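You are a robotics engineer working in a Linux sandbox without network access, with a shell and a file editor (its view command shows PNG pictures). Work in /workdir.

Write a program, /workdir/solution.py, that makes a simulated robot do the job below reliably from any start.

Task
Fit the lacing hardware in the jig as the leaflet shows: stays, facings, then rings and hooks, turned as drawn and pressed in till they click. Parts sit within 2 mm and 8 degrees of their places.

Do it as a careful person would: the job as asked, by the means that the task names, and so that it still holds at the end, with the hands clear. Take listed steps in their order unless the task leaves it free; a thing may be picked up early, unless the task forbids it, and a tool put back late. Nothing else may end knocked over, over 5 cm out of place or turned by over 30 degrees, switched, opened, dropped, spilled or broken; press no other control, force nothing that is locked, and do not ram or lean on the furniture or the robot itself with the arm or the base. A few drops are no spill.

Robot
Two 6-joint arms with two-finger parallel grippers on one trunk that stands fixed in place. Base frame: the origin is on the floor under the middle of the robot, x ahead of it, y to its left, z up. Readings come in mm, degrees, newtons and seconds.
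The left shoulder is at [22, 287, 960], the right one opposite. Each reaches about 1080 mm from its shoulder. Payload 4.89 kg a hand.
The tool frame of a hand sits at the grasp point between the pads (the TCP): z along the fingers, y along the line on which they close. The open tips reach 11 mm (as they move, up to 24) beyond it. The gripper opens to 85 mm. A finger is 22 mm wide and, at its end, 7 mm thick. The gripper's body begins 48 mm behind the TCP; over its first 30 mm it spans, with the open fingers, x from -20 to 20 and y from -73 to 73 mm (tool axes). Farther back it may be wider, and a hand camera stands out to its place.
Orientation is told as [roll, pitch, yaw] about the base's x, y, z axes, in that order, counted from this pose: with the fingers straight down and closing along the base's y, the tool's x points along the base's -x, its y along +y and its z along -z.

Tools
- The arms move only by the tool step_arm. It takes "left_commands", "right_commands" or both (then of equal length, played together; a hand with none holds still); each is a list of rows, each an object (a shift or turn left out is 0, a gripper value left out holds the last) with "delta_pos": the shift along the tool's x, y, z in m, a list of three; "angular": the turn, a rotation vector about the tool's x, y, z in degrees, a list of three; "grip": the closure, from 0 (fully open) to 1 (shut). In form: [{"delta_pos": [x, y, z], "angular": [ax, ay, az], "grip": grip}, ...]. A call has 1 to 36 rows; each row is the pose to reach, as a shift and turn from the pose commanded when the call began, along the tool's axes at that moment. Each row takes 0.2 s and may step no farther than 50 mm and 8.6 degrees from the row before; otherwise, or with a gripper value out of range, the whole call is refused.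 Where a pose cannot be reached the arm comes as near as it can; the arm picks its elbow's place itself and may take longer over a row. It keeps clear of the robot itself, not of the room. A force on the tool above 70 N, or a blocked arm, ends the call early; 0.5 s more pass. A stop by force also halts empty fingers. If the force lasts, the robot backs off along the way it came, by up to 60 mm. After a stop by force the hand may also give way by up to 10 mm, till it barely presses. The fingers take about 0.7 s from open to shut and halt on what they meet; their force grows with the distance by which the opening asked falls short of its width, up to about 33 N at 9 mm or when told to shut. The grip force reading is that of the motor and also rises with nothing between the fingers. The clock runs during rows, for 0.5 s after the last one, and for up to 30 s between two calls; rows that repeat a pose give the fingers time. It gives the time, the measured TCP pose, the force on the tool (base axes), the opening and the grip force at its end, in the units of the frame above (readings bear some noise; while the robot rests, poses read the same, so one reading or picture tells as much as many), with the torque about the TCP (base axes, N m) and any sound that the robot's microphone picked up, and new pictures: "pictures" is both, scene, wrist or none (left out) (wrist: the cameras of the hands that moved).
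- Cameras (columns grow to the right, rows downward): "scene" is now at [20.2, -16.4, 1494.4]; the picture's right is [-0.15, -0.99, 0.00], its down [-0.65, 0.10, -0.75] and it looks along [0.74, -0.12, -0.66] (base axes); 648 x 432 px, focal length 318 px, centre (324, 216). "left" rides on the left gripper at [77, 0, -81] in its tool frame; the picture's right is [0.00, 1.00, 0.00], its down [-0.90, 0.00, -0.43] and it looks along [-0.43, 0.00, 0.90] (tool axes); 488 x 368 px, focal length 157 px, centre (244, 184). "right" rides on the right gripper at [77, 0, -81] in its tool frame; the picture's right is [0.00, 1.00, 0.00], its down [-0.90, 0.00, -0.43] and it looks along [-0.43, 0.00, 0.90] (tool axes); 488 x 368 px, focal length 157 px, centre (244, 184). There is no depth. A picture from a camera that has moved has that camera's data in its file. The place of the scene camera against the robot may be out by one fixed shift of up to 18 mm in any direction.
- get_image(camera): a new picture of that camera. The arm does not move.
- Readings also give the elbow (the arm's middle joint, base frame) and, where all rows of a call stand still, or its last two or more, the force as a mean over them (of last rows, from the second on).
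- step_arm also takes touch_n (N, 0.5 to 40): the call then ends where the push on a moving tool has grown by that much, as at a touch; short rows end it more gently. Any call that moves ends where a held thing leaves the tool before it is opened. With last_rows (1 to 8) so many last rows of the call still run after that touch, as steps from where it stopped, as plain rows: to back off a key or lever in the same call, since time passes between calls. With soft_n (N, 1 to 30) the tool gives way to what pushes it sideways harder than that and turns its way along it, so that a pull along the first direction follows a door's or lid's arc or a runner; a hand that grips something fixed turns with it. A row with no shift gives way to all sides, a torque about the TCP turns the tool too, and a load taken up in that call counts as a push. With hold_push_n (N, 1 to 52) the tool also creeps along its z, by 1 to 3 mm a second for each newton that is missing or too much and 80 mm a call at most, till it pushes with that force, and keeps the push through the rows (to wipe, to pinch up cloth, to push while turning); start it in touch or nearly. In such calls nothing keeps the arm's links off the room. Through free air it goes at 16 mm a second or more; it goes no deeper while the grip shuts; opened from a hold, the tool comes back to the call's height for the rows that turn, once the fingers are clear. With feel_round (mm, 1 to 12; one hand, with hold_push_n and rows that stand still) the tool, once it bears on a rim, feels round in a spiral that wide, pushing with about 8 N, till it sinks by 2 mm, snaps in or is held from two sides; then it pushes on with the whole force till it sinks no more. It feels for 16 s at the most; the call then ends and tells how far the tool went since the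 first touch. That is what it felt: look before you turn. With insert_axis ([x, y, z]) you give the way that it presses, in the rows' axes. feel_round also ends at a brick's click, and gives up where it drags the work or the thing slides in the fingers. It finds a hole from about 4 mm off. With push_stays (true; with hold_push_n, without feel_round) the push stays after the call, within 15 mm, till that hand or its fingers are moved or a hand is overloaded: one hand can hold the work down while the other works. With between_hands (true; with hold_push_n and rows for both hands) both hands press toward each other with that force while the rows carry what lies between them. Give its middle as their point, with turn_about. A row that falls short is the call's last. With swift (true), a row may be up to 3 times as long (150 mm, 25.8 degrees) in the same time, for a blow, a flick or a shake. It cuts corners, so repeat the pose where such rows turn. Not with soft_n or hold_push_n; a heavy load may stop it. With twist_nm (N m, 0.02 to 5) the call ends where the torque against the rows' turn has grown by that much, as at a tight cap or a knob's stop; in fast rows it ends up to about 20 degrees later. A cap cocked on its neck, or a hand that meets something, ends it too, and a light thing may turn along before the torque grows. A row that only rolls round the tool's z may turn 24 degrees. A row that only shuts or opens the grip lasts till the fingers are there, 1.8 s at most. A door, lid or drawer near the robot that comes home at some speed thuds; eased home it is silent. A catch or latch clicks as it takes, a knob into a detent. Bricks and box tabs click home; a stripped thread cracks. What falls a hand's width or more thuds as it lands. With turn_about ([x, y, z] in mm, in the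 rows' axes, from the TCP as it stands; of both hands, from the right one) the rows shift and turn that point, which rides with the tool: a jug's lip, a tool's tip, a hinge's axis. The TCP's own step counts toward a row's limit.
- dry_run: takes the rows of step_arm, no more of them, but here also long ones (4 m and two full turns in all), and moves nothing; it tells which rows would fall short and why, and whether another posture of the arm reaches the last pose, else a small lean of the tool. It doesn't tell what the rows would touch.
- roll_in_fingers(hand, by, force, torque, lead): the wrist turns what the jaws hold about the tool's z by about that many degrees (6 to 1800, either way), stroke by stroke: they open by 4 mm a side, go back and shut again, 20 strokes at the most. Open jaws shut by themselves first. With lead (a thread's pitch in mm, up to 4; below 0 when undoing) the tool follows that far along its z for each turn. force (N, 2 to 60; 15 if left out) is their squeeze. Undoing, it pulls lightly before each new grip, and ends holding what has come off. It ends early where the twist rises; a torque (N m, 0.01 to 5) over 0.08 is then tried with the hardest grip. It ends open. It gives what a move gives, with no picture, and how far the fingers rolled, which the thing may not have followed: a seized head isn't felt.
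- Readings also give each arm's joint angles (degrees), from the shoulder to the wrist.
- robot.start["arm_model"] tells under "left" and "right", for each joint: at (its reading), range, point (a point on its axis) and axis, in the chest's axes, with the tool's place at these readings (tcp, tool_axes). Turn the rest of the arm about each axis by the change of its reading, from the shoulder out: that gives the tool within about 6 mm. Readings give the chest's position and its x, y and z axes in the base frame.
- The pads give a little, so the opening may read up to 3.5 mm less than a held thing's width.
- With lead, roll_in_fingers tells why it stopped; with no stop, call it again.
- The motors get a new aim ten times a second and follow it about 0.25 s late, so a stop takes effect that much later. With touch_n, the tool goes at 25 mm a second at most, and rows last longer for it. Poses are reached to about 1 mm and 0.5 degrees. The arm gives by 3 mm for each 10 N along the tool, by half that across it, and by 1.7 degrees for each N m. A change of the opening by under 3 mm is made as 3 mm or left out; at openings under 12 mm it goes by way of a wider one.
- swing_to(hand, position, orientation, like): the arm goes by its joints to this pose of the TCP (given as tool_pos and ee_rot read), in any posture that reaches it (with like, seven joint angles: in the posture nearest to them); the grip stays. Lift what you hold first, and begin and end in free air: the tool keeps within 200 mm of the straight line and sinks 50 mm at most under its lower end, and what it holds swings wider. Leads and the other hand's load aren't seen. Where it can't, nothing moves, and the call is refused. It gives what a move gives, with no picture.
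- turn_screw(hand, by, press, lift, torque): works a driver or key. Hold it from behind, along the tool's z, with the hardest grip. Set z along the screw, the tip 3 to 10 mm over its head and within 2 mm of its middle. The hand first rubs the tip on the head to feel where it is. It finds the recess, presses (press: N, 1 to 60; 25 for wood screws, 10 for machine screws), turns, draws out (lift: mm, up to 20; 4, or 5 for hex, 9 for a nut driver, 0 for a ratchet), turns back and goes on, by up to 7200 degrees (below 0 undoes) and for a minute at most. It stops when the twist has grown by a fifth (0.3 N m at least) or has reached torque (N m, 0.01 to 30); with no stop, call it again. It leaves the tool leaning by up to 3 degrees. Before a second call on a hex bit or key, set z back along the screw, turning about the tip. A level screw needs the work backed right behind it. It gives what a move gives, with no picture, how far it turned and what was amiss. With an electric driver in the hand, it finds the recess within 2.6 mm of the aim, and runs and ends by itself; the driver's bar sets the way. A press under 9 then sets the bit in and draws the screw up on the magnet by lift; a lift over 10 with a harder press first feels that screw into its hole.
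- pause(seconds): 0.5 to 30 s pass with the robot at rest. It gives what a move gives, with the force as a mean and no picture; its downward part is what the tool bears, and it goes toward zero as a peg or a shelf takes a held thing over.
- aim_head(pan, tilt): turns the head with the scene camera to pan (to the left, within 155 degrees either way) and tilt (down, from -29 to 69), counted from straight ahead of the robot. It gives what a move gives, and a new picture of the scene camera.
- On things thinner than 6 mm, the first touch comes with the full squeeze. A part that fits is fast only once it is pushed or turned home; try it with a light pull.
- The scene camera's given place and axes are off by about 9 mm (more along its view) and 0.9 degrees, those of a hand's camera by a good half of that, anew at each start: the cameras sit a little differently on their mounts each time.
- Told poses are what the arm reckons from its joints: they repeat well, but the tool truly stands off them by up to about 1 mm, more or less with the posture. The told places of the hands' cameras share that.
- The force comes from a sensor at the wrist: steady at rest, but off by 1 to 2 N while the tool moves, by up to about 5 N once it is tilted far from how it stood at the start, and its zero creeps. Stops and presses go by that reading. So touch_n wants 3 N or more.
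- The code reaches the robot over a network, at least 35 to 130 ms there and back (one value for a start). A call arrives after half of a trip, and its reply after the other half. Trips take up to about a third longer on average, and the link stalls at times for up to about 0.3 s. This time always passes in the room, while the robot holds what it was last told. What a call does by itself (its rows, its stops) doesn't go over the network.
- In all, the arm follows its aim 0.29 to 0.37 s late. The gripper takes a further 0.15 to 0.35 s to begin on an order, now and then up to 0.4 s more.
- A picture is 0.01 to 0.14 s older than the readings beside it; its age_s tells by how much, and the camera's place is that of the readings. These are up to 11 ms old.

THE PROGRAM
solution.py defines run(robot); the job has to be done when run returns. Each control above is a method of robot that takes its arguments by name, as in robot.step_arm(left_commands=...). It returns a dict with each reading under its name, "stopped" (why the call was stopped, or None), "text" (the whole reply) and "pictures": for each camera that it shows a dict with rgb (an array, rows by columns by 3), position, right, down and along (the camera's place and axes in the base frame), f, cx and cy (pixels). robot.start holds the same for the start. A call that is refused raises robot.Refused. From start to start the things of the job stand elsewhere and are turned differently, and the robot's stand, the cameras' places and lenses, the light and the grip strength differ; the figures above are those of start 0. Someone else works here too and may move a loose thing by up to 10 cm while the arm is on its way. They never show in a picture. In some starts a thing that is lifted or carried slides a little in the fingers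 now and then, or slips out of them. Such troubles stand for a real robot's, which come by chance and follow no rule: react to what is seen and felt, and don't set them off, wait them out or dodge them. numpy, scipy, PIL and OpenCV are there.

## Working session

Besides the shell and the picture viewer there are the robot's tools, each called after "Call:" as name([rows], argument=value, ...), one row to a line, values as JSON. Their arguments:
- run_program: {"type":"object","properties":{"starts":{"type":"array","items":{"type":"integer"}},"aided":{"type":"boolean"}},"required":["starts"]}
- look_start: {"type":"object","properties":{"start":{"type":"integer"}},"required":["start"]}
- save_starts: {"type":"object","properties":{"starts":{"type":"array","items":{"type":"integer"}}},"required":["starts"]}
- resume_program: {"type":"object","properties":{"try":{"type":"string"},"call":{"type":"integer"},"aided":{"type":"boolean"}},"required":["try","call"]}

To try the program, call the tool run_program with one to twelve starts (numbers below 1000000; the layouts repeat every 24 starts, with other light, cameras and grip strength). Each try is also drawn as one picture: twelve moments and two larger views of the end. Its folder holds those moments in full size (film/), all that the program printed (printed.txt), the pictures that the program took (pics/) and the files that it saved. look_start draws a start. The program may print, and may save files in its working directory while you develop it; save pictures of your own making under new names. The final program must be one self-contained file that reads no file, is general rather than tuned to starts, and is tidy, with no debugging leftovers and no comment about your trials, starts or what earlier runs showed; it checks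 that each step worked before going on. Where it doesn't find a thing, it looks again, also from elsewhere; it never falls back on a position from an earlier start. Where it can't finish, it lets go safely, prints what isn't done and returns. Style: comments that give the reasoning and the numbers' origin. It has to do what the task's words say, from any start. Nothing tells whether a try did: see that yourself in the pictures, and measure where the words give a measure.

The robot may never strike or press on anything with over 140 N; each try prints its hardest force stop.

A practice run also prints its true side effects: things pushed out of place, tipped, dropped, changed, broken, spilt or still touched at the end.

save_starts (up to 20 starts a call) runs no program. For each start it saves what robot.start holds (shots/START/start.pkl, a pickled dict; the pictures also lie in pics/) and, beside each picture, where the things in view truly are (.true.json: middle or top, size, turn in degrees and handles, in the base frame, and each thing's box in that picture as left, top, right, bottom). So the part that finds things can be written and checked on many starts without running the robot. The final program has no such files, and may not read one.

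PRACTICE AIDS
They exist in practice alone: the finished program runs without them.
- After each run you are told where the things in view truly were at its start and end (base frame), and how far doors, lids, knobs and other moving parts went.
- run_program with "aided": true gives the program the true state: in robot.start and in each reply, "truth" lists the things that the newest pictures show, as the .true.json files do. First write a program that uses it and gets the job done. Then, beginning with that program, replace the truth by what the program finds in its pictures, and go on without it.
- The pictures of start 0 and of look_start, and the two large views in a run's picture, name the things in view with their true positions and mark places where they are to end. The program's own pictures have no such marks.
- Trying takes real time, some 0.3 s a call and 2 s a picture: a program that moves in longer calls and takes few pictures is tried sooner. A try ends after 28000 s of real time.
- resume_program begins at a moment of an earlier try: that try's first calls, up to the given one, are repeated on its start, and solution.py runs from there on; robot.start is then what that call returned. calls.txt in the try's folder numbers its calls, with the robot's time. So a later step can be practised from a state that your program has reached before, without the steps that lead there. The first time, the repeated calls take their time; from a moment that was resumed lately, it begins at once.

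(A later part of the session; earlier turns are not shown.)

```bash
cd /workdir && cat src/a_base.py
```

```text
import itertools

import cv2
import numpy as np
from scipy.optimize import least_squares
from scipy.spatial import cKDTree
from scipy.spatial.transform import Rotation

X, Y, Z = np.eye(3)
inv, norm = np.linalg.inv, np.linalg.norm


class Trouble(Exception):
    """A step did not work out; whoever catches this looks again or gives up."""


# ------------------------------------------------------------------ rigid motions
# Poses are 4 x 4 matrices in mm. All helpers take stacks of them as well.

def rigid(axes=np.eye(3), place=(0, 0, 0)):
    axes, place = np.asarray(axes), np.asarray(place)
    pose = np.zeros(np.broadcast_shapes(axes.shape[:-2], place.shape[:-1]) + (4, 4))
    pose[..., :3, :3], pose[..., :3, 3], pose[..., 3, 3] = axes, place, 1
    return pose


def shift(by):
    return rigid(place=by)


def turn(vector):
    """The turn by a rotation vector in degrees."""
    vector = np.asarray(vector, float)
    axes = Rotation.from_rotvec(vector.reshape(-1, 3), degrees=True).as_matrix()
    return rigid(axes.reshape(vector.shape + (3,)))


def twist(six):
    """A turn (degrees) and a shift (mm) as one pose."""
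    return shift(six[..., 3:]) @ turn(six[..., :3])


def turn_of(pose):
    return Rotation.from_matrix(pose[..., :3, :3]).as_rotvec(degrees=True)


def carry(pose, points):
    return points @ np.swapaxes(pose[..., :3, :3], -1, -2) + (
        pose[..., None, :3, 3] if np.ndim(points) > 1 else pose[..., :3, 3])


def unit(v):
    return v / np.maximum(norm(v, axis=-1, keepdims=True), 1e-9)


def dot(a, b):
    return (a * b).sum(-1)


def angle(a, b):
    return np.degrees(np.arccos(np.clip(dot(unit(a), unit(b)), -1, 1)))


def heading(degrees):
    a = np.radians(degrees)
    return np.stack([np.cos(a), np.sin(a), 0 * a], -1)


def bearing(way):
    return np.degrees(np.arctan2(way[..., 1], way[..., 0]))


def first(items):
    return items[0]


def grid(*axes):
    return np.array(list(itertools.product(*axes)), float)


def box_gap(points, boxes):
    """Distance (never overrated) from points to the nearest box; below 0 inside."""
    gap = np.full(points.shape[:-1], np.inf)
    for low, high in boxes:
        gap = np.minimum(gap, np.maximum(low - points, points - high).max(-1))
    return gap


# ------------------------------------------------------------------ the work board
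# Board frame: origin on the bench under the middle of the jig, y toward TOE, z up.
# The sizes were measured on the board itself, by triangulation and by touch.

BOARD_TOP, RACK_TOP, TRAY_TOP, JIG_FLOOR, JIG_RIM = 8, 16, 19, 24, 28
BENCH_EDGE = -133
WHITE, WOOD, CREAM = (225, 225, 225), (185, 150, 105), (220, 220, 208)
STEEL, SLATE, LEATHER = (215, 215, 218), (80, 85, 90), (160, 95, 70)
FIXTURES = [  # x from, to; y from, to; top; colour
    (BENCH_EDGE, 600, -900, 900, 0, WHITE),
    (-100, 100, -305, 355, BOARD_TOP, WOOD),
    (-80, 80, -123, 123, 13, WOOD),
    (-93, 93, -291, -145, TRAY_TOP, CREAM),
    (-72, 72, -115, 115, JIG_FLOOR, STEEL),
    (-72, 72, 60, 115, JIG_RIM, SLATE),
    (-72, 72, -115, -53, JIG_RIM, SLATE),
] + [(-100, 100, y - 4, y + 4, RACK_TOP, WOOD) for y in (169, 239, 307)]
# The rest of the bench belongs to other work: a boot, a counter and machines behind the
# board, more boots on the right, the leaflet's stand on the left. The arms stay out of it.
OTHER_WORK = [(176, 600, -180, 150, 160), (198, 600, -900, 900, 4), (203, 600, -900, 900, 75),
              (300, 600, -900, 900, 330), (-10, 600, -900, -520, 160), (-100, 600, 378, 900, 270)]
SOLIDS, KEEP_OUT = (np.array([[(b[0], b[2], -50), (b[1], b[3], b[4])] for b in boxes], float)
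                    for boxes in (FIXTURES, OTHER_WORK))

HOLE_RIM = 3.9  # all holes are 4 to 5 mm wide, so this far out lies their bright rim
TRAY_HOLES = grid(-72 + 45 * np.arange(4), -165 - 36 * np.arange(4), [TRAY_TOP])
# A row has eight holes at 24 mm from TOE on, and bends outward toward the collar.
ROW_Y, ROW_BEND, ROW_X = 84 - 24 * np.arange(8), np.array([0, 0, 0, 0, .2, 1.5, 4.2, 8.25]), 31
RACK_Y = 242
STRIP_OUTLINE = np.array([  # of a far strip, from the line of its first holes
    (-6.5, 102.2), (8.5, 102.2), (14.2, 97), (14.5, 67), (15.3, 36), (17.1, 0), (20.3, -34), (27.2, -67),
    (34.6, -95.5), (29, -104.2), (7.5, -104.2), (-1.4, -95.5), (-6.7, -67), (-10.7, -34), (-12.1, 0), (-12.1, 97)])
STRIPS = {"stay": dict(thick=2, rack_x=23, seat=JIG_FLOOR, colour=WHITE),
          "facing": dict(thick=3, rack_x=72, seat=JIG_FLOOR + 2, colour=LEATHER)}


def row_holes(side):
    """A strip's holes in its own frame; side is -1 for the near row, 1 for the far."""
    return np.stack([side * ROW_BEND, ROW_Y, 0 * ROW_Y], -1)


def jig_holes(side, height):
    return row_holes(side) + (side * ROW_X, 0, height)


# ------------------------------------------------------------------ the arm's build

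DOWN = rigid(np.diag([-1., 1., -1.]))  # fingers down, as the readings count from it
CAMERA = rigid([[0, -.9026, -.4305], [1, 0, 0], [0, -.4305, .9026]], (77, 0, -81))
# Lengths from robot.start["arm_model"], for the left arm; the right is its mirror image.
SHOULDER, SIDESTEP, UPPER_ARM, FOREARM, WRIST, TOOL = (60, 420, 960), 134, 425, 392, 100, 242


def tip_reach(width):
    """How far the fingertips stand beyond the TCP: they swing on 57.5 mm links."""
    return 11 + np.sqrt(57.5 ** 2 - (width / 2 - 5.5) ** 2) - 44


def finger_boxes(width):
    """Both pads (22 x 7 mm) and the fingers behind them (16 x 13 mm), in the tool frame."""
    end, near = tip_reach(width), width / 2
    boxes = np.array([[(-11, near, end - 38), (11, near + 7, end)],
                      [(-8, near, end - 45), (8, near + 13, end - 6)]])
    return np.concatenate([boxes, np.sort(boxes * (1, -1, 1), axis=1)])


def finger_sweep(width, opening):
    """Points on the open fingers' outsides, and on the ends of the pads when they are shut."""
    pad, finger = finger_boxes(opening)[:2]
    points = np.vstack([grid(np.linspace(-11, 11, 5), [pad[1, 1]], pad[1, 2] - np.array([0, 5, 11, 20])),
                        grid((-8, 0, 8), [finger[1, 1]], finger[1, 2] - np.array([0, 6, 14, 25])),
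                        grid(np.linspace(-11, 11, 5), (width / 2, width / 2 + 7), [tip_reach(width)]),
                        grid((-11, 11), [width / 2], tip_reach(width) - np.array([5, 11, 20]))])
    return np.vstack([points, points * (1, -1, 1)])


def hand_balls(width):
    """Knuckles, body, cable box, camera and wrist as balls: x, y, z, radius."""
    knuckles = [(0, s * y, z, r) for s in (-1, 1)
                for y, z, r in ((width / 2 + 14, tip_reach(width) - 52, 17), (48, -55, 24))]
    return np.array(knuckles + [(0, 0, -75, 36), (0, 0, -110, 42), (0, 0, -160, 46), (0, 0, -205, 52),
                                (0, 0, -TOOL, 62), (-42, 0, -95, 28), (82, 0, -92, 30)])


def wrist_frame(mirror, place, along):
    """The arm's plane and the axis of the last joint but one, for a TCP and its z."""
    along = along * mirror
    centre = place * mirror - TOOL * along - SHOULDER
    radius = np.maximum(np.hypot(centre[..., 0], centre[..., 1]), SIDESTEP)
    outward = heading(np.degrees(np.arctan2(centre[..., 1], centre[..., 0]) + np.arcsin(SIDESTEP / radius)))
    across = np.cross(Z, outward)
    return centre, outward, across, unit(np.cross(along, across)), along


def posture(mirror, pose):
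    """For poses in the base frame: the arm's stretch (mm) and its last three joints."""
    centre, outward, across, link, along = wrist_frame(mirror, pose[..., :3, 3], pose[..., :3, 2])
    end = centre - WRIST * link
    out, up = dot(end, outward), end[..., 2]
    stretch = np.hypot(out, up)
    elbow = np.arccos(np.clip((stretch ** 2 - UPPER_ARM ** 2 - FOREARM ** 2) / (2 * UPPER_ARM * FOREARM), -1, 1))
    lift = np.arctan2(out, up) - np.arctan2(FOREARM * np.sin(elbow), UPPER_ARM + FOREARM * np.cos(elbow))
    bend = np.degrees(lift + elbow + np.arctan2(link[..., 2], dot(link, outward)))
    x = pose[..., :3, 0] * mirror
    roll = np.degrees(np.arctan2(dot(x, np.cross(along, link)), -dot(x, link)))
    return stretch, bend, angle(-along, across), roll


def rolled_pose(mirror, place, along, roll):
    """The pose at a TCP and its z in which the last joint reads roll."""
    link, z = wrist_frame(mirror, place, along)[3:]
    roll = np.radians(roll)[..., None]
    x = (np.cross(z, link) * np.sin(roll) - link * np.cos(roll)) * mirror
    return rigid(np.stack([x, np.cross(along, x), along], -1), place)


# ------------------------------------------------------------------ pictures

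class View:
    """A picture with the pose of its camera (right, down, along) in the board frame."""

    CLEAR_ROWS = 196  # the fingers never reach higher in a hand camera's picture

    def __init__(self, picture, pose, tool=None):
        self.rgb = np.asarray(picture["rgb"], np.uint8)
        self.pose, self.tool, self.f = pose, tool, picture["f"]
        # OpenCV counts from the middle of the first pixel, the cameras from its corner.
        self.centre = np.array([picture["cx"], picture["cy"]]) - .5

    @property
    def eye(self):
        return self.pose[:3, 3]

    def pixels(self, points):
        local = (points - self.eye) @ self.pose[:3, :3]
        return self.centre + self.f * local[..., :2] / np.maximum(local[..., 2:], 1e-3)

    def shows(self, points, border=3, anywhere=False):
        u, v = np.moveaxis(self.pixels(points), -1, 0)
        rows = self.rgb.shape[0] if anywhere or self.tool is None else self.CLEAR_ROWS
        return (u > border) & (u < self.rgb.shape[1] - border) & (v > border) & (v < rows - border)

    def sample(self, points, image=None):
        return lookup(self.rgb.astype(np.float32) if image is None else image, self.pixels(points))


def lookup(image, pixels):
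    """Values of an image between its pixels."""
    flat = pixels.reshape(-1, 2).astype(np.float32)
    padded = np.concatenate([flat, np.zeros((-len(flat) % 1024, 2), np.float32)]).reshape(-1, 1024, 2)
    values = cv2.remap(image, padded, None, cv2.INTER_LINEAR, borderMode=cv2.BORDER_REPLICATE)
    return values.reshape((-1,) + image.shape[2:])[:len(flat)].reshape(pixels.shape[:-1] + image.shape[2:])


def plane(xs, ys, height):
    return np.stack(np.broadcast_arrays(xs[:, None], ys[None, :], height), -1).astype(float)


def match_board(view, span, yaws):
    """Where in a view the board lies, by its colours: the correlation and its pose."""
    cell = 4

    def pattern(rgb):  # brightness and warmth, less what changes slowly with the light
        both = np.dstack([rgb.mean(2), 2 * (rgb[..., 0] - rgb[..., 2])]).astype(np.float32)
        return cv2.GaussianBlur(both, (0, 0), 1) - cv2.GaussianBlur(both, (0, 0), 6)

    xs, ys = np.arange(-120, 121, cell), np.arange(-320, 371, cell)
    drawn = np.zeros((len(xs), len(ys), 3), np.float32)
    for x0, x1, y0, y1, _, colour in FIXTURES:
        drawn[np.ix_((xs > x0) & (xs < x1), (ys > y0) & (ys < y1))] = colour
    shapes = [(s["rack_x"], RACK_Y, s["colour"]) for s in STRIPS.values()] + [(ROW_X, 0, STEEL)]
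    for (x, y, colour), side in itertools.product(shapes, (-1, 1)):
        corners = ((STRIP_OUTLINE + (x, y)) * (side, 1) - (xs[0], ys[0])) / cell
        cv2.fillPoly(drawn, [np.rint(corners[:, ::-1]).astype(np.int32)], colour)
    steps = np.arange(-span, span + 1, cell)
    wide = plane(np.arange(xs[0] - span, xs[-1] + span + 1, cell),
                 np.arange(ys[0] - span, ys[-1] + span + 1, cell), TRAY_TOP)
    best = -1, None
    for yaw in yaws:
        points = carry(turn(Z * yaw), wide)
        seen = pattern(view.sample(points)) * view.shows(points)[..., None]
        fit = cv2.matchTemplate(seen, pattern(drawn), cv2.TM_CCORR_NORMED)
        i, j = np.unravel_index(fit.argmax(), fit.shape)
        if fit[i, j] > best[0]:
            best = fit[i, j], turn(Z * yaw) @ shift((steps[i], steps[j], 0))
    return best


def darkness(seen, cell):
    """How much darker each spot of a top view is than all of the ring round it."""
    soft = cv2.GaussianBlur(seen, (0, 0), .5 / cell)
    steps = np.rint(heading(np.arange(0, 360, 30))[:, :2] * HOLE_RIM / cell).astype(int)
    around = np.min([np.roll(soft, step, (0, 1)) for step in steps], 0)
    return 1 - (soft + 1) / (around + 1), around


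def find_holes(view, holes, reach, anywhere=False):
    """Looks for each hole within reach (mm) of its place; gives indices and pixels."""
    cell = .25
    steps = np.arange(-reach - 5, reach + 5.01, cell)
    patch, grey = plane(steps, steps, 0), view.rgb.astype(np.float32).mean(2)
    usable = (view.shows(holes, 6, anywhere) & (angle(view.eye - holes, Z) < 64)
              & (norm(holes - view.eye, axis=1) < 260))
    found, pixels = [], []
    for k in np.flatnonzero(usable):
        seen = view.sample(holes[k] + patch, grey)
        dark, around = darkness(seen, cell)
        peak = np.unravel_index((dark * (norm(patch, axis=-1) <= reach)).argmax(), dark.shape)
        if dark[peak] < .25:
            continue
        middle = patch[peak]
        for _ in range(3):
            weight = np.clip((1 - seen / around[peak]) / dark[peak] * 1.6 - .3, 0, 1)
            weight *= norm(patch - middle, axis=-1) < HOLE_RIM - .3
            middle = (patch * weight[..., None]).sum((0, 1)) / weight.sum()
        if 7 < weight.sum() * cell ** 2 < 30:
            found.append(k)
            pixels.append(view.pixels(holes[k] + middle))
    return np.array(found, int), np.reshape(pixels, (-1, 2))


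def fit_holes(views, pose, holes, doubt, reach=3, anywhere=False):
    """Moves a thing with holes, within its doubt (3 turns, 3 shifts), to where views show it.

    Gives the pose and the number of sightings that agree with it to 0.6 pixels.
    """
    def misses(x):
        places = carry(pose @ twist(x), holes)
        return np.concatenate([view.pixels(places[k]) - pixels for view, (k, pixels) in zip(views, found)])

    x = np.zeros(6)
    for reach, scale in ((reach, 1), (2, .2)):
        found = [find_holes(view, carry(pose @ twist(x), holes), reach, anywhere) for view in views]
        x = least_squares(lambda x: np.r_[misses(x).ravel(), .15 * x / doubt], x, loss="soft_l1", f_scale=scale).x
    return pose @ twist(x), int((norm(misses(x), axis=1) < .6).sum())
```

```bash
cd /workdir && cat src/b_hand.py
```

```text
# ------------------------------------------------------------------ moving and looking

FREE = 25  # gap in transit: more than the tallest loose part (21 mm) can take up


class Hand:
    """One arm. Its methods take and give poses in the board frame."""

    def __init__(self, job, name):
        self.job, self.name = job, name
        self.mirror = np.array([1, 1 if name == "left" else -1, 1])
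        self.board = rigid()  # the board in the base frame, as this arm reckons it
        self.mount = CAMERA
        self.aim = self.home = self.reading  # rows count from the commanded pose
        self.opening = 85

    def read(self, what):
        return self.job.reply[f"{self.name}_{what}"]

    @property
    def reading(self):
        roll, pitch, yaw = self.read("ee_rot")
        return shift(self.read("tool_pos")) @ turn(Z * yaw) @ turn(Y * pitch) @ turn(X * roll) @ DOWN

    @property
    def pose(self):
        return inv(self.board) @ self.aim

    @property
    def measured(self):
        return inv(self.board) @ self.reading

    def outward(self, point):
        """The compass angle from this arm's shoulder to a point."""
        way = point - carry(inv(self.board), SHOULDER * self.mirror)
        return np.degrees(np.arctan2(way[1], way[0]))

    def reaches(self, poses, slack=0):
        """Keeps off the stretched elbow (817 mm), the straight wrist and the joints' stops."""
        stretch, bend, swing, roll = posture(self.mirror, self.board @ poses)
        return ((stretch < 803 + slack) & (stretch > 250) & (bend > -50) & (bend < 255)
                & (abs(swing - 90) < 65 + slack) & (abs(roll) < 168 + slack / 3))

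    def spare(self, poses, width, margin=FREE, fingers=True, solids=SOLIDS):
        """By how much the hand and wrist miss the fixtures beyond a margin, and other work beyond 8 mm."""
        balls = hand_balls(width)
        if fingers:
            balls = np.vstack([balls, [(x, s * (width / 2 + 4), tip_reach(width) - z, 6)
                                       for x in (-7, 7) for s in (-1, 1) for z in (5, 20)]])
        base = self.board @ poses
        centre, _, across, link, _ = wrist_frame(self.mirror, base[..., :3, 3], base[..., :3, 2])
        # Beyond the hand come the wrist's first joint and the forearm's end, each 65 mm in radius.
        joints = np.stack([centre - WRIST * link - aside * across for aside in (0, SIDESTEP)], -2)
        centres = np.concatenate([carry(poses, balls[:, :3]),
                                  carry(inv(self.board), (joints + SHOULDER) * self.mirror)], -2)
        gaps = np.minimum(box_gap(centres, solids) - margin, box_gap(centres, KEEP_OUT) - 8)
        return (gaps - np.r_[balls[:, 3], 65, 65]).min(-1)

    def line(self, start, end, stride=45):
        """Poses from start (left out) to end, no farther apart than a row may step."""
        start, end = self.board @ start, self.board @ end
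        way, turning = end[:3, 3] - start[:3, 3], turn_of(inv(start) @ end)
        first, last = posture(self.mirror, np.array([start, end]))[3]
        count = int(max(norm(way) / stride, norm(turning) / 8)) + 1
        while True:
            part = np.arange(1, count + 1)[:, None] / count
            if norm(turning) < 30 and abs(last - first) < 90:
                poses = shift(part * way) @ start @ turn(part * turning)
            else:  # the last joint cannot wrap round, so a wide turn follows its angle
                along = unit(start[:3, 2] * (1 - part) + end[:3, 2] * part)
                poses = rolled_pose(self.mirror, start[:3, 3] + part * way, along,
                                    first + part[:, 0] * (last - first))
            steps = inv(np.concatenate([[start], poses[:-1]])) @ poses
            if norm(turn_of(steps), axis=1).max() < 8.4:
                return list(inv(self.board) @ poses)
            count += 1

    def play(self, poses, **options):
        """Runs through poses; tells whether the call was ended early by a touch."""
        for first in range(0, len(poses), 36):
            aims = self.board @ np.array(poses[first:first + 36])
            steps = inv(self.aim) @ aims
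            rows = [{"delta_pos": list(step[:3, 3] / 1000), "angular": list(turn_of(step)),
                     "grip": 1 - self.opening / 85} for step in steps]
            last = first + 36 >= len(poses)
            given = {key: value for key, value in options.items() if last or key != "pictures"}
            self.job.reply = self.job.robot.step_arm(**{self.name + "_commands": rows}, **given)
            self.job.heard += self.job.reply.get("heard") or ""
            if "left the tool" in (self.job.reply["stopped"] or ""):
                self.aim = self.reading
                raise Trouble(f"something slipped out of the {self.name} hand")
            if self.job.reply["stopped"] or "hold_push_n" in options:
                self.aim = self.reading
                self.aim[:3, :3] = aims[norm(aims[:, :3, 3] - self.aim[:3, 3], axis=1).argmin(), :3, :3]
                if "touch_n" in options or "hold_push_n" in options:
                    return True
                raise Trouble(f"the {self.name} arm was stopped: {self.job.reply['stopped']}")
            self.aim = aims[-1]
            miss = inv(self.aim) @ self.reading
            if norm(miss[:3, 3]) > 5 or norm(turn_of(miss)) > 3:
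                self.aim = self.reading
                raise Trouble(f"the {self.name} arm fell short of a pose")
            if norm(self.read("force")) < 4:
                # The arm lands within 0.5 mm of its aim, by chance. A share of each
                # miss keeps our record of the aim from drifting, without chasing that.
                self.aim = self.aim @ twist(.3 * np.r_[turn_of(miss), miss[:3, 3]])
        return False

    def move(self, *stations, stride=45, rest=0, **options):
        """Straight lines through the stations; rest rows let the arm settle."""
        poses = [self.pose]
        for station in stations:
            poses += self.line(poses[-1], station, stride)
        return self.play(poses[1:] + poses[-1:] * rest, **options)

    def route(self, end, load=0):
        """The lowest way to a pose that keeps clear; load is how far a held thing hangs out."""
        start = self.pose
        for height in min(start[2, 3], end[2, 3]) + np.array([0, 15, 30, 50, 80, 120, 170, 230, 300]):
            over = [shift(Z * max(height - pose[2, 3], 0)) @ pose for pose in (start, end)]
            poses = np.array([over[0]] + self.line(*over, stride=15))
            if self.spare(poses, self.opening, FREE + load).min() > -2 and self.reaches(poses, 12).all():
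                return [over[0]] * int(height > start[2, 3]) + [over[1]] * int(height > end[2, 3]) + [end]
        return None

    def travel(self, end, load=0, **options):
        self.job.make_way_for(self)
        stations = self.route(end, load)
        if stations is None:  # far out there is no height to spare: go by way of a nearer pose
            between = shift(-120 * heading(self.outward(end[:3, 3])) + 60 * Z) @ self.pose
            self.move(*self.route(between, load) or [])
            stations = self.route(end, load)
        if stations is None:
            raise Trouble(f"the {self.name} arm finds no clear way")
        self.move(*stations, **options)

    def creep(self, end, touch=4):
        """A slow move that ends at a touch, slowest toward its end. It also lands more truly than a fast one."""
        back, left = self.pose[:3, 3] - end[:3, 3], [0, 0]
        while left[-1] < norm(back):
            left.append(left[-1] + np.clip(left[-1] / 3, .5, 2))
        return self.play([shift(unit(back) * far) @ end for far in left[-2::-1]], touch_n=touch)

    def gap_to(self, pose):
        return norm(self.measured[:3, 3] - pose[:3, 3])

    def grip(self, width, **options):
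        """Opens or shuts the fingers where they are; gives the opening that they reach."""
        self.opening = width
        self.play([self.pose], **options)
        return self.read("width")

    def view(self):
        """The picture that came with the last reply."""
        return View(self.job.reply["pictures"][self.name], self.measured @ self.mount, self.measured)

    def look(self, pose=None, load=0):
        if pose is None:
            self.play([self.pose], pictures="wrist")
        else:
            self.travel(pose, load, rest=2, pictures="wrist")
        return self.view()

    def lookouts(self, target, distance, spots):
        """Free poses from which the camera has the target in sight at one of the spots."""
        out = self.outward(target)
        leans = [(0, 0)] + [(lean, side) for lean in (18, 35) for side in (0, -55, 55, -110, 110)] + [(50, 0)]
        tools = np.array([turn(-lean * heading(out + side + 90)) @ turn(Z * (out + spin)) @ DOWN
                          for lean, side in leans for spin in (0, -45, 45, -90, 90, -135, 135)])
        cameras = tools @ self.mount
        rays = carry(rigid(cameras[:, :3, :3]), unit(np.array(spots, float)))
        reach = distance * np.array([1, 1.2, 1.45, 1.75])[:, None, None, None]
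        eyes = target - reach * rays
        poses = (shift(eyes - cameras[:, None, :3, 3]) @ tools[:, None]).reshape(-1, 4, 4)
        eyes = eyes.reshape(-1, 3)
        good = self.reaches(poses) & (angle(eyes - target, Z) < 56)
        poses, eyes = poses[good], eyes[good]
        sight = target + unit(eyes - target)[:, None] * np.arange(4, 64, 4)[:, None]
        good = (self.spare(poses, self.opening) > 0) & (box_gap(sight, SOLIDS).min(1) > 2)
        return poses[good], eyes[good]

    def effort(self, poses):
        """About how many rows it takes to get to each pose."""
        roll = posture(self.mirror, self.board @ poses)[3] - posture(self.mirror, self.aim)[3]
        turning = np.hypot(roll, angle(poses[..., :3, 2], self.pose[:3, 2]))
        return np.maximum(turning / 8, norm(poses[..., :3, 3] - self.pose[:3, 3], axis=-1) / 45)

    def overhead(self, target, distance, points):
        """The handiest pose for a picture straight down on a target that shows some points, and its cost."""
        poses, eyes = self.lookouts(target, distance, [(0, -.45, 1)])
        local = carry(inv(poses @ self.mount), points)
        aside, down = np.moveaxis(local[..., :2] / local[..., 2:], -1, 0)
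        hidden = (abs(aside) > 1.45) | (down < -1.1) | (down > .07)
        costs = angle(eyes - target, Z) + norm(eyes - target, axis=1) / 3 + self.effort(poses) + 60 * hidden.mean(1)
        return (costs.min(), poses[costs.argmin()]) if len(poses) else (np.inf, None)

    def look_at(self, target, distance, others=()):
        """A close picture of a point, from as far as may be from the other views' sides."""
        spots = grid((-.8, -.4, 0, .4, .8), (-.6, -.25), [1])
        poses, eyes = self.lookouts(target, distance, spots)
        if not len(poses):
            raise Trouble(f"the {self.name} camera cannot get near")
        apart = np.min([angle(eyes - target, view.eye - target) for view in others]
                       or [60 - angle(eyes - target, Z)], 0)
        worth = np.minimum(apart, 60) - 45 * norm(eyes - target, axis=1) / distance - 1.2 * self.effort(poses)
        return self.look(poses[worth.argmax()])

    def calibrate(self, target):
        """Finds the board and the camera's true seat, from holes seen with the wrist turned about."""
        holes = np.vstack([TRAY_HOLES, jig_holes(-1, JIG_FLOOR), jig_holes(1, JIG_FLOOR)])
        out, views = self.outward(target), []
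        for lean, spin, distance in ((10, 0, 220), (10, 0, 140), (45, 0, 100), (35, 80, 110), (0, 80, 140),
                                     (0, -80, 140), (35, -80, 110)):
            poses, eyes = self.lookouts(target, distance, [(0, -.45, 1)])
            wish = turn(-lean * heading(out + 90)) @ turn(Z * (out + spin)) @ DOWN
            view = self.look(poses[(norm(turn_of(inv(wish) @ poses), axis=1)
                                    + norm(eyes - target, axis=1) / 5).argmin()])
            if not views:  # the head camera leaves the board 40 mm in doubt, more than a hole's pitch
                self.board = self.board @ match_board(view, 60, np.arange(-6, 7, 2))[1]
            views.append((view, self.reading))
            for reach in (8, 3) if len(views) < 5 else (3,):
                count, scatter = self.fit_mount(views, holes, reach)
        if count < 50 or scatter > .5:
            raise Trouble(f"the {self.name} camera's pictures do not agree with the board")

    def fit_mount(self, views, holes, reach):
        def place(board, mount):
            for view, tool in views:
                view.pose = inv(board) @ tool @ mount

        def misses(x):
            place(board @ twist(x[:6]), CAMERA @ twist(x[6:]))
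            seen = [(view.pixels(holes[k]) - pixels).ravel() for (view, _), (k, pixels) in zip(views, found)]
            return np.concatenate(seen)

        # The board lies level; the camera sits within about 6 mm and 0.6 degrees of its told place.
        doubt = np.array([.05, .05, 5, 30, 30, 10, .6, .6, .6, 6, 6, 6])
        board = shift(self.board[:3, 3]) @ turn(Z * turn_of(self.board)[2])
        place(self.board, self.mount)
        found = [find_holes(view, holes, reach) for view, _ in views]
        x = np.zeros(12)
        for scale in (2, .3):
            x = least_squares(lambda x: np.r_[misses(x), .2 * x / doubt], x, loss="soft_l1", f_scale=scale).x
        self.board, self.mount = board @ twist(x[:6]), CAMERA @ twist(x[6:])
        left = abs(misses(x))
        return len(left) // 2, np.median(left) if len(left) else np.inf
```

```bash
cd /workdir && cat src/y_job.py
```

```text
# ------------------------------------------------------------------ the job

WIDE = 50  # the opening between grasps; the gripper makes changes under 3 mm badly, so all go by way of it
FACING_TOP = JIG_FLOOR + 5


class Job:
    def __init__(self, robot):
        self.robot, self.reply, self.heard = robot, robot.start, ""
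        self.left, self.right = self.hands = Hand(self, "left"), Hand(self, "right")
        self.busy = None
        self.solids = np.concatenate([SOLIDS, KEEP_OUT])
        self.strips = [Strip(kind, side) for kind in STRIPS for side in (-1, 1)]
        # Loops and back walls face the middle of the jig. The leaflet's order: rings, black, silver.
        self.seats = [Part(shape, shift(jig_holes(side, FACING_TOP)[k]) @ turn(Z * 90 * side))
                      for k, shape in enumerate(ROW) for side in (1, -1)]
        self.laid, self.fitted, self.loose = [], [], []
        self.failures, self.blanks, self.surveys = [], [], 0

    # ---- arms and cameras

    def make_way_for(self, hand):
        """Only one arm is over the board at a time."""
        other, self.busy = self.busy, hand
        if other not in (None, hand):
            self.park(other)

    def park(self, hand):
        aside = rigid(DOWN[:3, :3], (430, 480 * hand.mirror[1], 1120))
        hand.move(*hand.route(inv(hand.board) @ aside))

    def find_board(self):
        guess = shift((750, 0, 760))  # the middle of the search: ahead, at bench height
        picture = self.reply["pictures"]["scene"]
        for pan in (0, -25, 25, None):
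            camera = rigid(np.stack([picture[k] for k in ("right", "down", "along")], 1), picture["position"])
            score, found = match_board(View(picture, inv(guess) @ camera), 400, range(-30, 31, 5))
            if score > .42:
                for hand in self.hands:
                    hand.board = guess @ found
                return
            if pan is not None:
                self.reply = self.robot.aim_head(pan=pan, tilt=45)
                picture = self.reply["pictures"]["scene"]
        raise Trouble("the work board is not in sight")

    def prepare(self):
        self.find_board()
        self.park(self.left)
        self.right.calibrate(np.array([0, -150, TRAY_TOP + 5]))
        self.left.board = self.right.board
        self.left.calibrate(np.array([0, 0, JIG_FLOOR + 2]))
        for hand in self.hands:
            hand.opening = WIDE

    def handy(self, point):
        """Both hands, the better one for a point first. The one at work stays as long as it reaches well."""
        def stretch(hand):
            far = norm((carry(hand.board, point) - SHOULDER * hand.mirror)[:2])
            return far if hand is not self.busy or far > 900 else 0

        return sorted(self.hands, key=stretch)

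    def look_down(self, target, distance, points=None):
        target = np.array(target, float)
        offers = [(*hand.overhead(target, distance, target[None] if points is None else points), hand)
                  for hand in self.hands]
        _, pose, hand = min(offers, key=lambda offer: offer[0] + 12 * (offer[2] is not self.busy))
        if pose is None:
            raise Trouble("no camera can get above a place")
        return hand.look(pose)

    def sweep(self, xs, ys, distance):
        """Pictures from above a grid of places, row by row and to and fro."""
        views = []
        for row, y in enumerate(ys):
            for x in xs[::1 if row % 2 else -1]:
                try:
                    views.append(self.look_down((x, y, 30), distance))
                except Trouble as trouble:
                    print(f"no picture at {x:.0f}, {y:.0f}: {trouble}")
        return views

    # ---- finding rings and hooks

    @property
    def parts(self):
        return self.loose + self.fitted

    def others(self, part):
        return [other for other in self.parts if other is not part]

    def add(self, part):
        """Takes a part into the record, in place of any that was thought to lie there."""
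        self.loose = [other for other in self.loose if norm(other.middle - part.middle) > 7] + [part]

    def spot(self, views, tries):
        """Adds the parts that views show and that we do not know yet; gives the spots left in doubt."""
        holes = np.vstack([HOLES] + [carry(strip.pose, strip.holes) for strip in self.strips])
        spots, busy = busy_map(views, holes)
        # Lettering and rails make the jig and the rack busy too, and parts seldom get there.
        busy *= np.where((abs(spots[..., 0]) < 72) & (spots[..., 1] > -115) | (spots[..., 1] > 150), .6, 1)
        busy *= box_gap(spots, KEEP_OUT) > -8
        for blank in self.blanks:
            busy *= np.where(norm(spots - blank, axis=-1) < 10, .6, 1)

        def pass_over(part):
            busy[cKDTree(part.points[:, :2]).query(spots[..., :2], distance_upper_bound=7)[0] < 7] = 0

        for part in self.parts:
            pass_over(part)
        doubtful = []
        while len(self.parts) < len(self.seats) and busy.max() > .15 and len(doubtful) < tries:
            point = spots.reshape(-1, 3)[busy.argmax()]
            chosen = best_views(views, point, 3)
            part = recognise(chosen, point, self.parts, 11, 4)[0] if len(chosen) > 1 else None
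            if part and all(norm(part.middle - other.middle) > 7 for other in self.parts):
                self.add(part)
                pass_over(part)
            else:
                part = None
                doubtful.append(point)
            busy[norm(spots - point, axis=-1) < (4 if part else 12)] = 0
        return doubtful

    def survey(self):
        """Looks the bench over for loose parts, each time from other places, and closely where in doubt."""
        if self.surveys % 2:
            views = self.sweep((-110, -30, 60, 150), (320, 200, 70, -70, -200, -330, -450), 120)
        else:
            views = self.sweep((-90, 15, 120), (135, 0, -134, -268, -390), 120)
        self.surveys += 1
        self.loose = []
        for point in self.spot(views, 12)[:3 * self.surveys + 3]:
            if len(self.parts) < len(self.seats) and all(norm(point - part.middle) > 12 for part in self.parts):
                if self.inspect(point) is None:
                    self.blanks.append(point)

    def inspect(self, point):
        """Close pictures of a spot till one pose of a part leads clearly; gives the part there, or None."""
        views, part = [], None
        while len(views) < (5 if part else 3):
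            for hand in self.handy(point):
                try:
                    views.append(hand.look_at(point, 65, views))
                    break
                except Trouble as trouble:
                    print(f"no close picture: {trouble}")
            else:
                break
            if len(views) > 1:
                part, lead = recognise(views, point, self.parts, 10, 8)
                if part and norm(part.middle - point) < 7 and lead > 1.15:
                    break
                point = part.middle if part else point
        if part is None or any(norm(part.middle - other.middle) < 7 for other in self.fitted):
            self.spot(views, 3) if len(views) > 1 else None
            return None
        self.add(part)
        return part

    # ---- handling

    def choose(self, planner, thing, *details):
        """The hand with the best plan, and that plan; the other hand is asked only if the first one's is poor."""
        offers = []
        for hand in self.handy(thing.pose[:3, 3]):
            way = planner(hand, thing, self.others(thing), *details)
            if way is not None:
                offers.append((way.cost + 10 * (hand is not self.busy), hand, way))
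                if way.cost < 45:
                    break
        return min(offers, key=first) if offers else (np.inf, None, None)

    def take(self, hand, way, squeeze, least):
        """Goes in along the fingers, shuts them and lifts; the width between them must be at least so much."""
        ready = way.tool @ shift(-20 * Z)
        hand.opening = way.opening
        hand.travel(shift(10 * Z) @ ready)
        hand.move(ready, stride=5, rest=1)
        hand.creep(way.tool)
        if hand.gap_to(way.tool) > 2.5:
            raise Trouble("the fingers met something on their way in")
        width = hand.grip(squeeze)
        if not least < width < way.width + 3:
            raise Trouble(f"the fingers shut on {width:.1f} mm, not {way.width:.1f}")
        self.source = hand.pose
        hand.move(shift(20 * Z) @ hand.pose, stride=5)

    def let_go(self, hand, by=7):
        """Opens a little, draws back along the fingers, and opens wide only when clear."""
        if hand.opening < hand.read("width") or hand.opening == 0:
            hand.grip(max(hand.read("width") + by, 14))
        hand.move(hand.pose @ shift(-22 * Z), stride=6)
        hand.opening = WIDE

    def attempt(self, hand, way, action, *details):
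        """Does a thing with a planned grasp. If that fails, what is still held goes back where it came from."""
        self.source = None
        try:
            action(hand, way, *details)
            return True
        except Trouble as trouble:
            print(f"trying again: {trouble}")
            self.failures.append(way.tool)
        if self.source is not None and hand.read("width") > hand.opening + 2:
            hand.travel(shift(15 * Z) @ self.source, PIN)
            hand.creep(self.source)
        self.let_go(hand)
        return False

    # ---- stays and facings

    def find_strip(self, strip):
        """Finds a strip where it was last, or else anywhere on the bench."""
        for last_try in (False, True):
            views = [self.look_down(carry(strip.pose, np.array([7 * strip.side, y, 0])), 135, strip.points[::12])
                     for y in (45, -45)]
            level = shift(strip.pose[:3, 3]) @ turn(Z * bearing(strip.pose[:3, 0]))
            guesses = (shift(np.array([-9, 0, 9])[:, None, None] * Z) @ level
                       @ turn(np.arange(-18, 19, 3)[:, None] * Z)).reshape(-1, 4, 4)
            pose = max((strip.search(view, guesses, 40, 1.5) for view in views), key=first)[1]
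            for doubt in ((2, 2, 1, 2, 2, 4), (1, 1.5, .5, 1, 1, 1.5)):
                score, pose = strip.settle(views, pose, doubt)
            if score > .75 and strip.has_colour(views[0], pose):
                strip.pose = pose
                return
            if not last_try:
                guesses = (shift(np.array([6, 18, 30])[:, None, None] * Z)
                           @ turn(np.arange(0, 360, 3)[:, None] * Z)).reshape(-1, 4, 4)
                strip.pose = max((strip.search(view, shift(view.eye * (1, 1, 0)) @ guesses, 130, 2.5)
                                  for view in self.sweep((-50, 90), (300, 150, 0, -150), 230)), key=first)[1]
        raise Trouble(f"the {strip.name} is not to be found")

    def held_pose(self, hand, strip, held, reach):
        """How a strip lies in the hand, which it may have slid in."""
        view = hand.look()
        pose = strip.search(view, view.tool @ held @ turn(np.arange(-4, 5, 2)[:, None] * Z), reach, 1.25)[1]
        score, pose = strip.settle([view], pose, (.4, .1, 1, 1, 1, .5))
        if score < .75:
            raise Trouble(f"the {strip.name} does not lie in the fingers as it should")
        return inv(view.tool) @ pose

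    def carry_strip(self, hand, way, strip, sway):
        # Half the squeeze is plenty, and the full one presses a tapered strip out lengthwise.
        self.take(hand, way, way.width - 4.5, way.width - 3.5)
        held = self.held_pose(hand, strip, inv(way.tool) @ strip.pose, 20)
        over = JIG_RIM + strip.thick - strip.seat[2, 3] + .8  # from there it just clears the rims
        try:
            hand.travel(shift(Z * (over + 12)) @ strip.seat @ inv(held), load=-12)
        finally:
            strip.pose = hand.pose @ held
        hand.move(shift(Z * (over + 3)) @ strip.seat @ inv(held), stride=4, rest=1)
        held = self.held_pose(hand, strip, held, 12)
        goal = strip.seat @ inv(held)
        hand.creep(shift(Z * over) @ goal)
        # The pocket leaves 0.5 mm of play, about the arm's own error. So the strip sways on its
        # way down, each end at its own beat, and falls in where it passes over the pocket.
        rows = np.arange(1, 31)
        toe, collar, along = (sway * np.sin(2 * np.pi * rows / beat) * np.clip((30 - rows) / 5, 0, 1)
                              for beat in (5, 6, 7))
        lowest = max(JIG_FLOOR + .2 - lowest_finger(goal, way.width), 0)
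        steps = np.stack([0 * rows, 0 * rows, np.degrees((1.3 * collar - toe) / 180), (toe + 1.3 * collar) / 2, along,
                          np.interp(rows, (0, 15), (over, lowest))], 1)
        hand.play(list(strip.seat @ twist(steps) @ inv(held)), touch_n=25)
        strip.pose = strip.seat
        self.let_go(hand, 9)

    def lay(self, strip):
        for attempt in range(10):
            self.find_strip(strip)
            miss = strip.miss()
            if abs(miss[:, :2]).max() < 1 and miss[:, 2].max() < 1.3:
                self.laid.append(strip)
                return
            _, hand, way = self.choose(plan_strip, strip)
            if way is None:
                raise Trouble(f"no hand can take the {strip.name}")
            self.attempt(hand, way, self.carry_strip, strip, min(.9 + .2 * attempt, 1.6))
        raise Trouble(f"the {strip.name} does not go into its pocket")

    # ---- rings and hooks

    def shift_part(self, hand, way, part):
        """Takes a part to the tray, and sets its pin in a hole or lays it down."""
        self.take(hand, way, 0, way.width - 4 if way.aimed and not self.troubles(part) else 3)
        if way.aimed:
            self.carry_part(hand, part, inv(way.tool) @ part.pose, shift(Z * 4) @ way.goal)
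            self.stand(hand, way)
        else:
            self.carry_part(hand, part, inv(way.tool) @ part.pose, shift(Z * 8) @ way.goal)
            hand.creep(way.goal, touch=3)
        part.pose = way.pose
        self.let_go(hand)

    def carry_part(self, hand, part, held, end):
        try:
            hand.travel(shift(Z * 15) @ end, PIN)
            hand.move(end, stride=5, rest=1)
        except Trouble:
            if hand.read("width") < 2:  # it fell; look for it under the hand
                part.pose = hand.pose @ held
                part.pose[2, 3] = surface(part.middle) + 4
            raise

    def stand(self, hand, way):
        """Sets a pin's tip in a hole. A push across the hole then rights the part between the pads."""
        across = np.cross(way.goal[:3, 1], Z)
        top = across * (across @ way.pose[:3, 2])
        depth = min(way.sink - .5, 7)
        hand.creep(shift(-Z * min(depth, 2.5)) @ way.goal)
        hand.creep(shift(-Z * depth - 10 * top) @ way.goal, touch=15)

    def fit_part(self, hand, way, part, seat):
        self.take(hand, way, 0, way.width - 3.5)
        self.carry_part(hand, part, inv(way.tool) @ part.pose, shift(Z * (PIN + 3)) @ way.goal)
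        self.heard = ""
        hand.creep(shift(Z) @ way.goal)
        # The click takes about 15 N. Should the pin bear on the leather, the hand first feels for the hole.
        hand.play([hand.pose] * 2, hold_push_n=22, feel_round=4, insert_axis=list(-hand.pose[2, :3]))
        if "snap" not in self.heard and hand.measured[2, 3] > way.goal[2, 3] + 4:
            raise Trouble("the pin did not find its hole")
        part.pose = seat.pose
        self.let_go(hand, 5)

    def press(self, seat):
        """Presses a part that stands in its seat with the shut fingertips: a ring on its dome, a hook on its tongue."""
        top = (0, -4.5, 4.7) if seat.shape is RING else (0, 0, seat.shape.high[2])
        tools = seat.pose @ shift(top) @ turn(np.array([0, 180])[:, None] * Z) @ DOWN @ shift(-Z * tip_reach(0))
        for hand in self.handy(seat.middle):
            for tool in tools[hand.reaches(tools, 5)]:
                hand.travel(shift(Z * 20) @ tool)
                hand.grip(0)
                hand.creep(shift(-Z * 2) @ tool)
                hand.play([hand.pose] * 10, hold_push_n=30)
                hand.move(shift(Z * 20) @ tool, stride=5)
                hand.opening = WIDE
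                return

    def drag(self, hand, way):
        hand.travel(shift(Z * 20) @ way.tool)
        hand.grip(0)
        hand.creep(shift(-Z * 3) @ way.tool, touch=3)
        hand.creep(shift(way.goal[:3, 3] - way.tool[:3, 3] - Z) @ hand.pose, touch=12)
        hand.move(shift(Z * 20) @ hand.pose, stride=5)
        hand.opening = WIDE

    def troubles(self, part):
        """How many grasps have failed about where a part lies."""
        return sum(norm(carry(tool, 23 * Z) - part.middle) < 16 for tool in self.failures)

    def best_move(self, part, costs):
        room = box_gap(TRAY_HOLES, [other.box for other in self.others(part)])
        costs = costs + np.where(room > 10, 150 / np.maximum(room, 1), np.inf)[:, None]
        best = self.choose(plan_move, part, [0, 1], costs)
        return best if best[0] < 65 else min(best, self.choose(plan_move, part, [2], costs), key=first)

    def advance(self, part, seat, costs):
        """One step with a part toward its seat; tells whether it clicked in."""
        self.heard = ""
        if norm(part.pose[:3, 3] - seat.pose[:3, 3]) < 2.5 and norm(turn_of(inv(seat.pose) @ part.pose)) < 7:
            self.press(seat)
            return "snap" in self.heard
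        if part.hole(np.vstack([TRAY_HOLES, seat.pose[:3, 3]])) is not None:
            _, hand, way = self.choose(plan_fitting, part, seat.pose)
            if way is not None and way.lean < costs.min() + 12:
                self.attempt(hand, way, self.fit_part, part, seat)
                return "snap" in self.heard
        cost, hand, way = self.best_move(part, costs)
        if cost > 150:  # it is hemmed in: a neighbour may be easier to take away
            for other in [other for other in self.loose if 0 < norm(other.middle - part.middle) < 38]:
                self.loose.remove(other)
                other = self.inspect(other.middle)
                offer = self.best_move(other, costs) if other else [np.inf]
                if offer[0] < cost:
                    (cost, hand, way), part = offer, other
                    break
        if way is not None and self.troubles(part) % 4 < 3:
            self.attempt(hand, way, self.shift_part, part)
        else:
            _, hand, way = self.choose(plan_drag, part)
            self.failures.append(shift(part.middle - 23 * Z))
            if way is not None:
                self.attempt(hand, way, self.drag)
        return False

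    def fill(self, seat):
        costs, surveys = stand_costs(self.hands, seat.pose), self.surveys
        for _ in range(30):
            alike = [part for part in self.loose if part.shape is seat.shape]
            if not alike:
                if self.surveys > surveys + 2:
                    raise Trouble(f"no {seat.shape.name} is to be found")
                self.survey()
                continue
            # What is on the tray goes first, which keeps the tray free.
            part = min(alike, key=lambda part: 2 * self.troubles(part) - 3 * (part.middle[2] > TRAY_TOP - 3)
                       + angle(part.pose[:3, 2], Z) / 180)
            self.loose.remove(part)
            part = self.inspect(part.middle)
            if part and part.shape is seat.shape and self.advance(part, seat, costs):
                self.loose.remove(part)
                self.fitted.append(seat)
                return
        raise Trouble(f"a {seat.shape.name} does not go in")

    def work(self):
        self.prepare()
        self.survey()
        for strip in self.strips:
            self.lay(strip)
        self.solids = np.concatenate([self.solids, [(strip.points.min(0) - 5 * Z, strip.points.max(0))
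                                                    for strip in self.laid]])
        for seat in self.seats:
            self.fill(seat)
```

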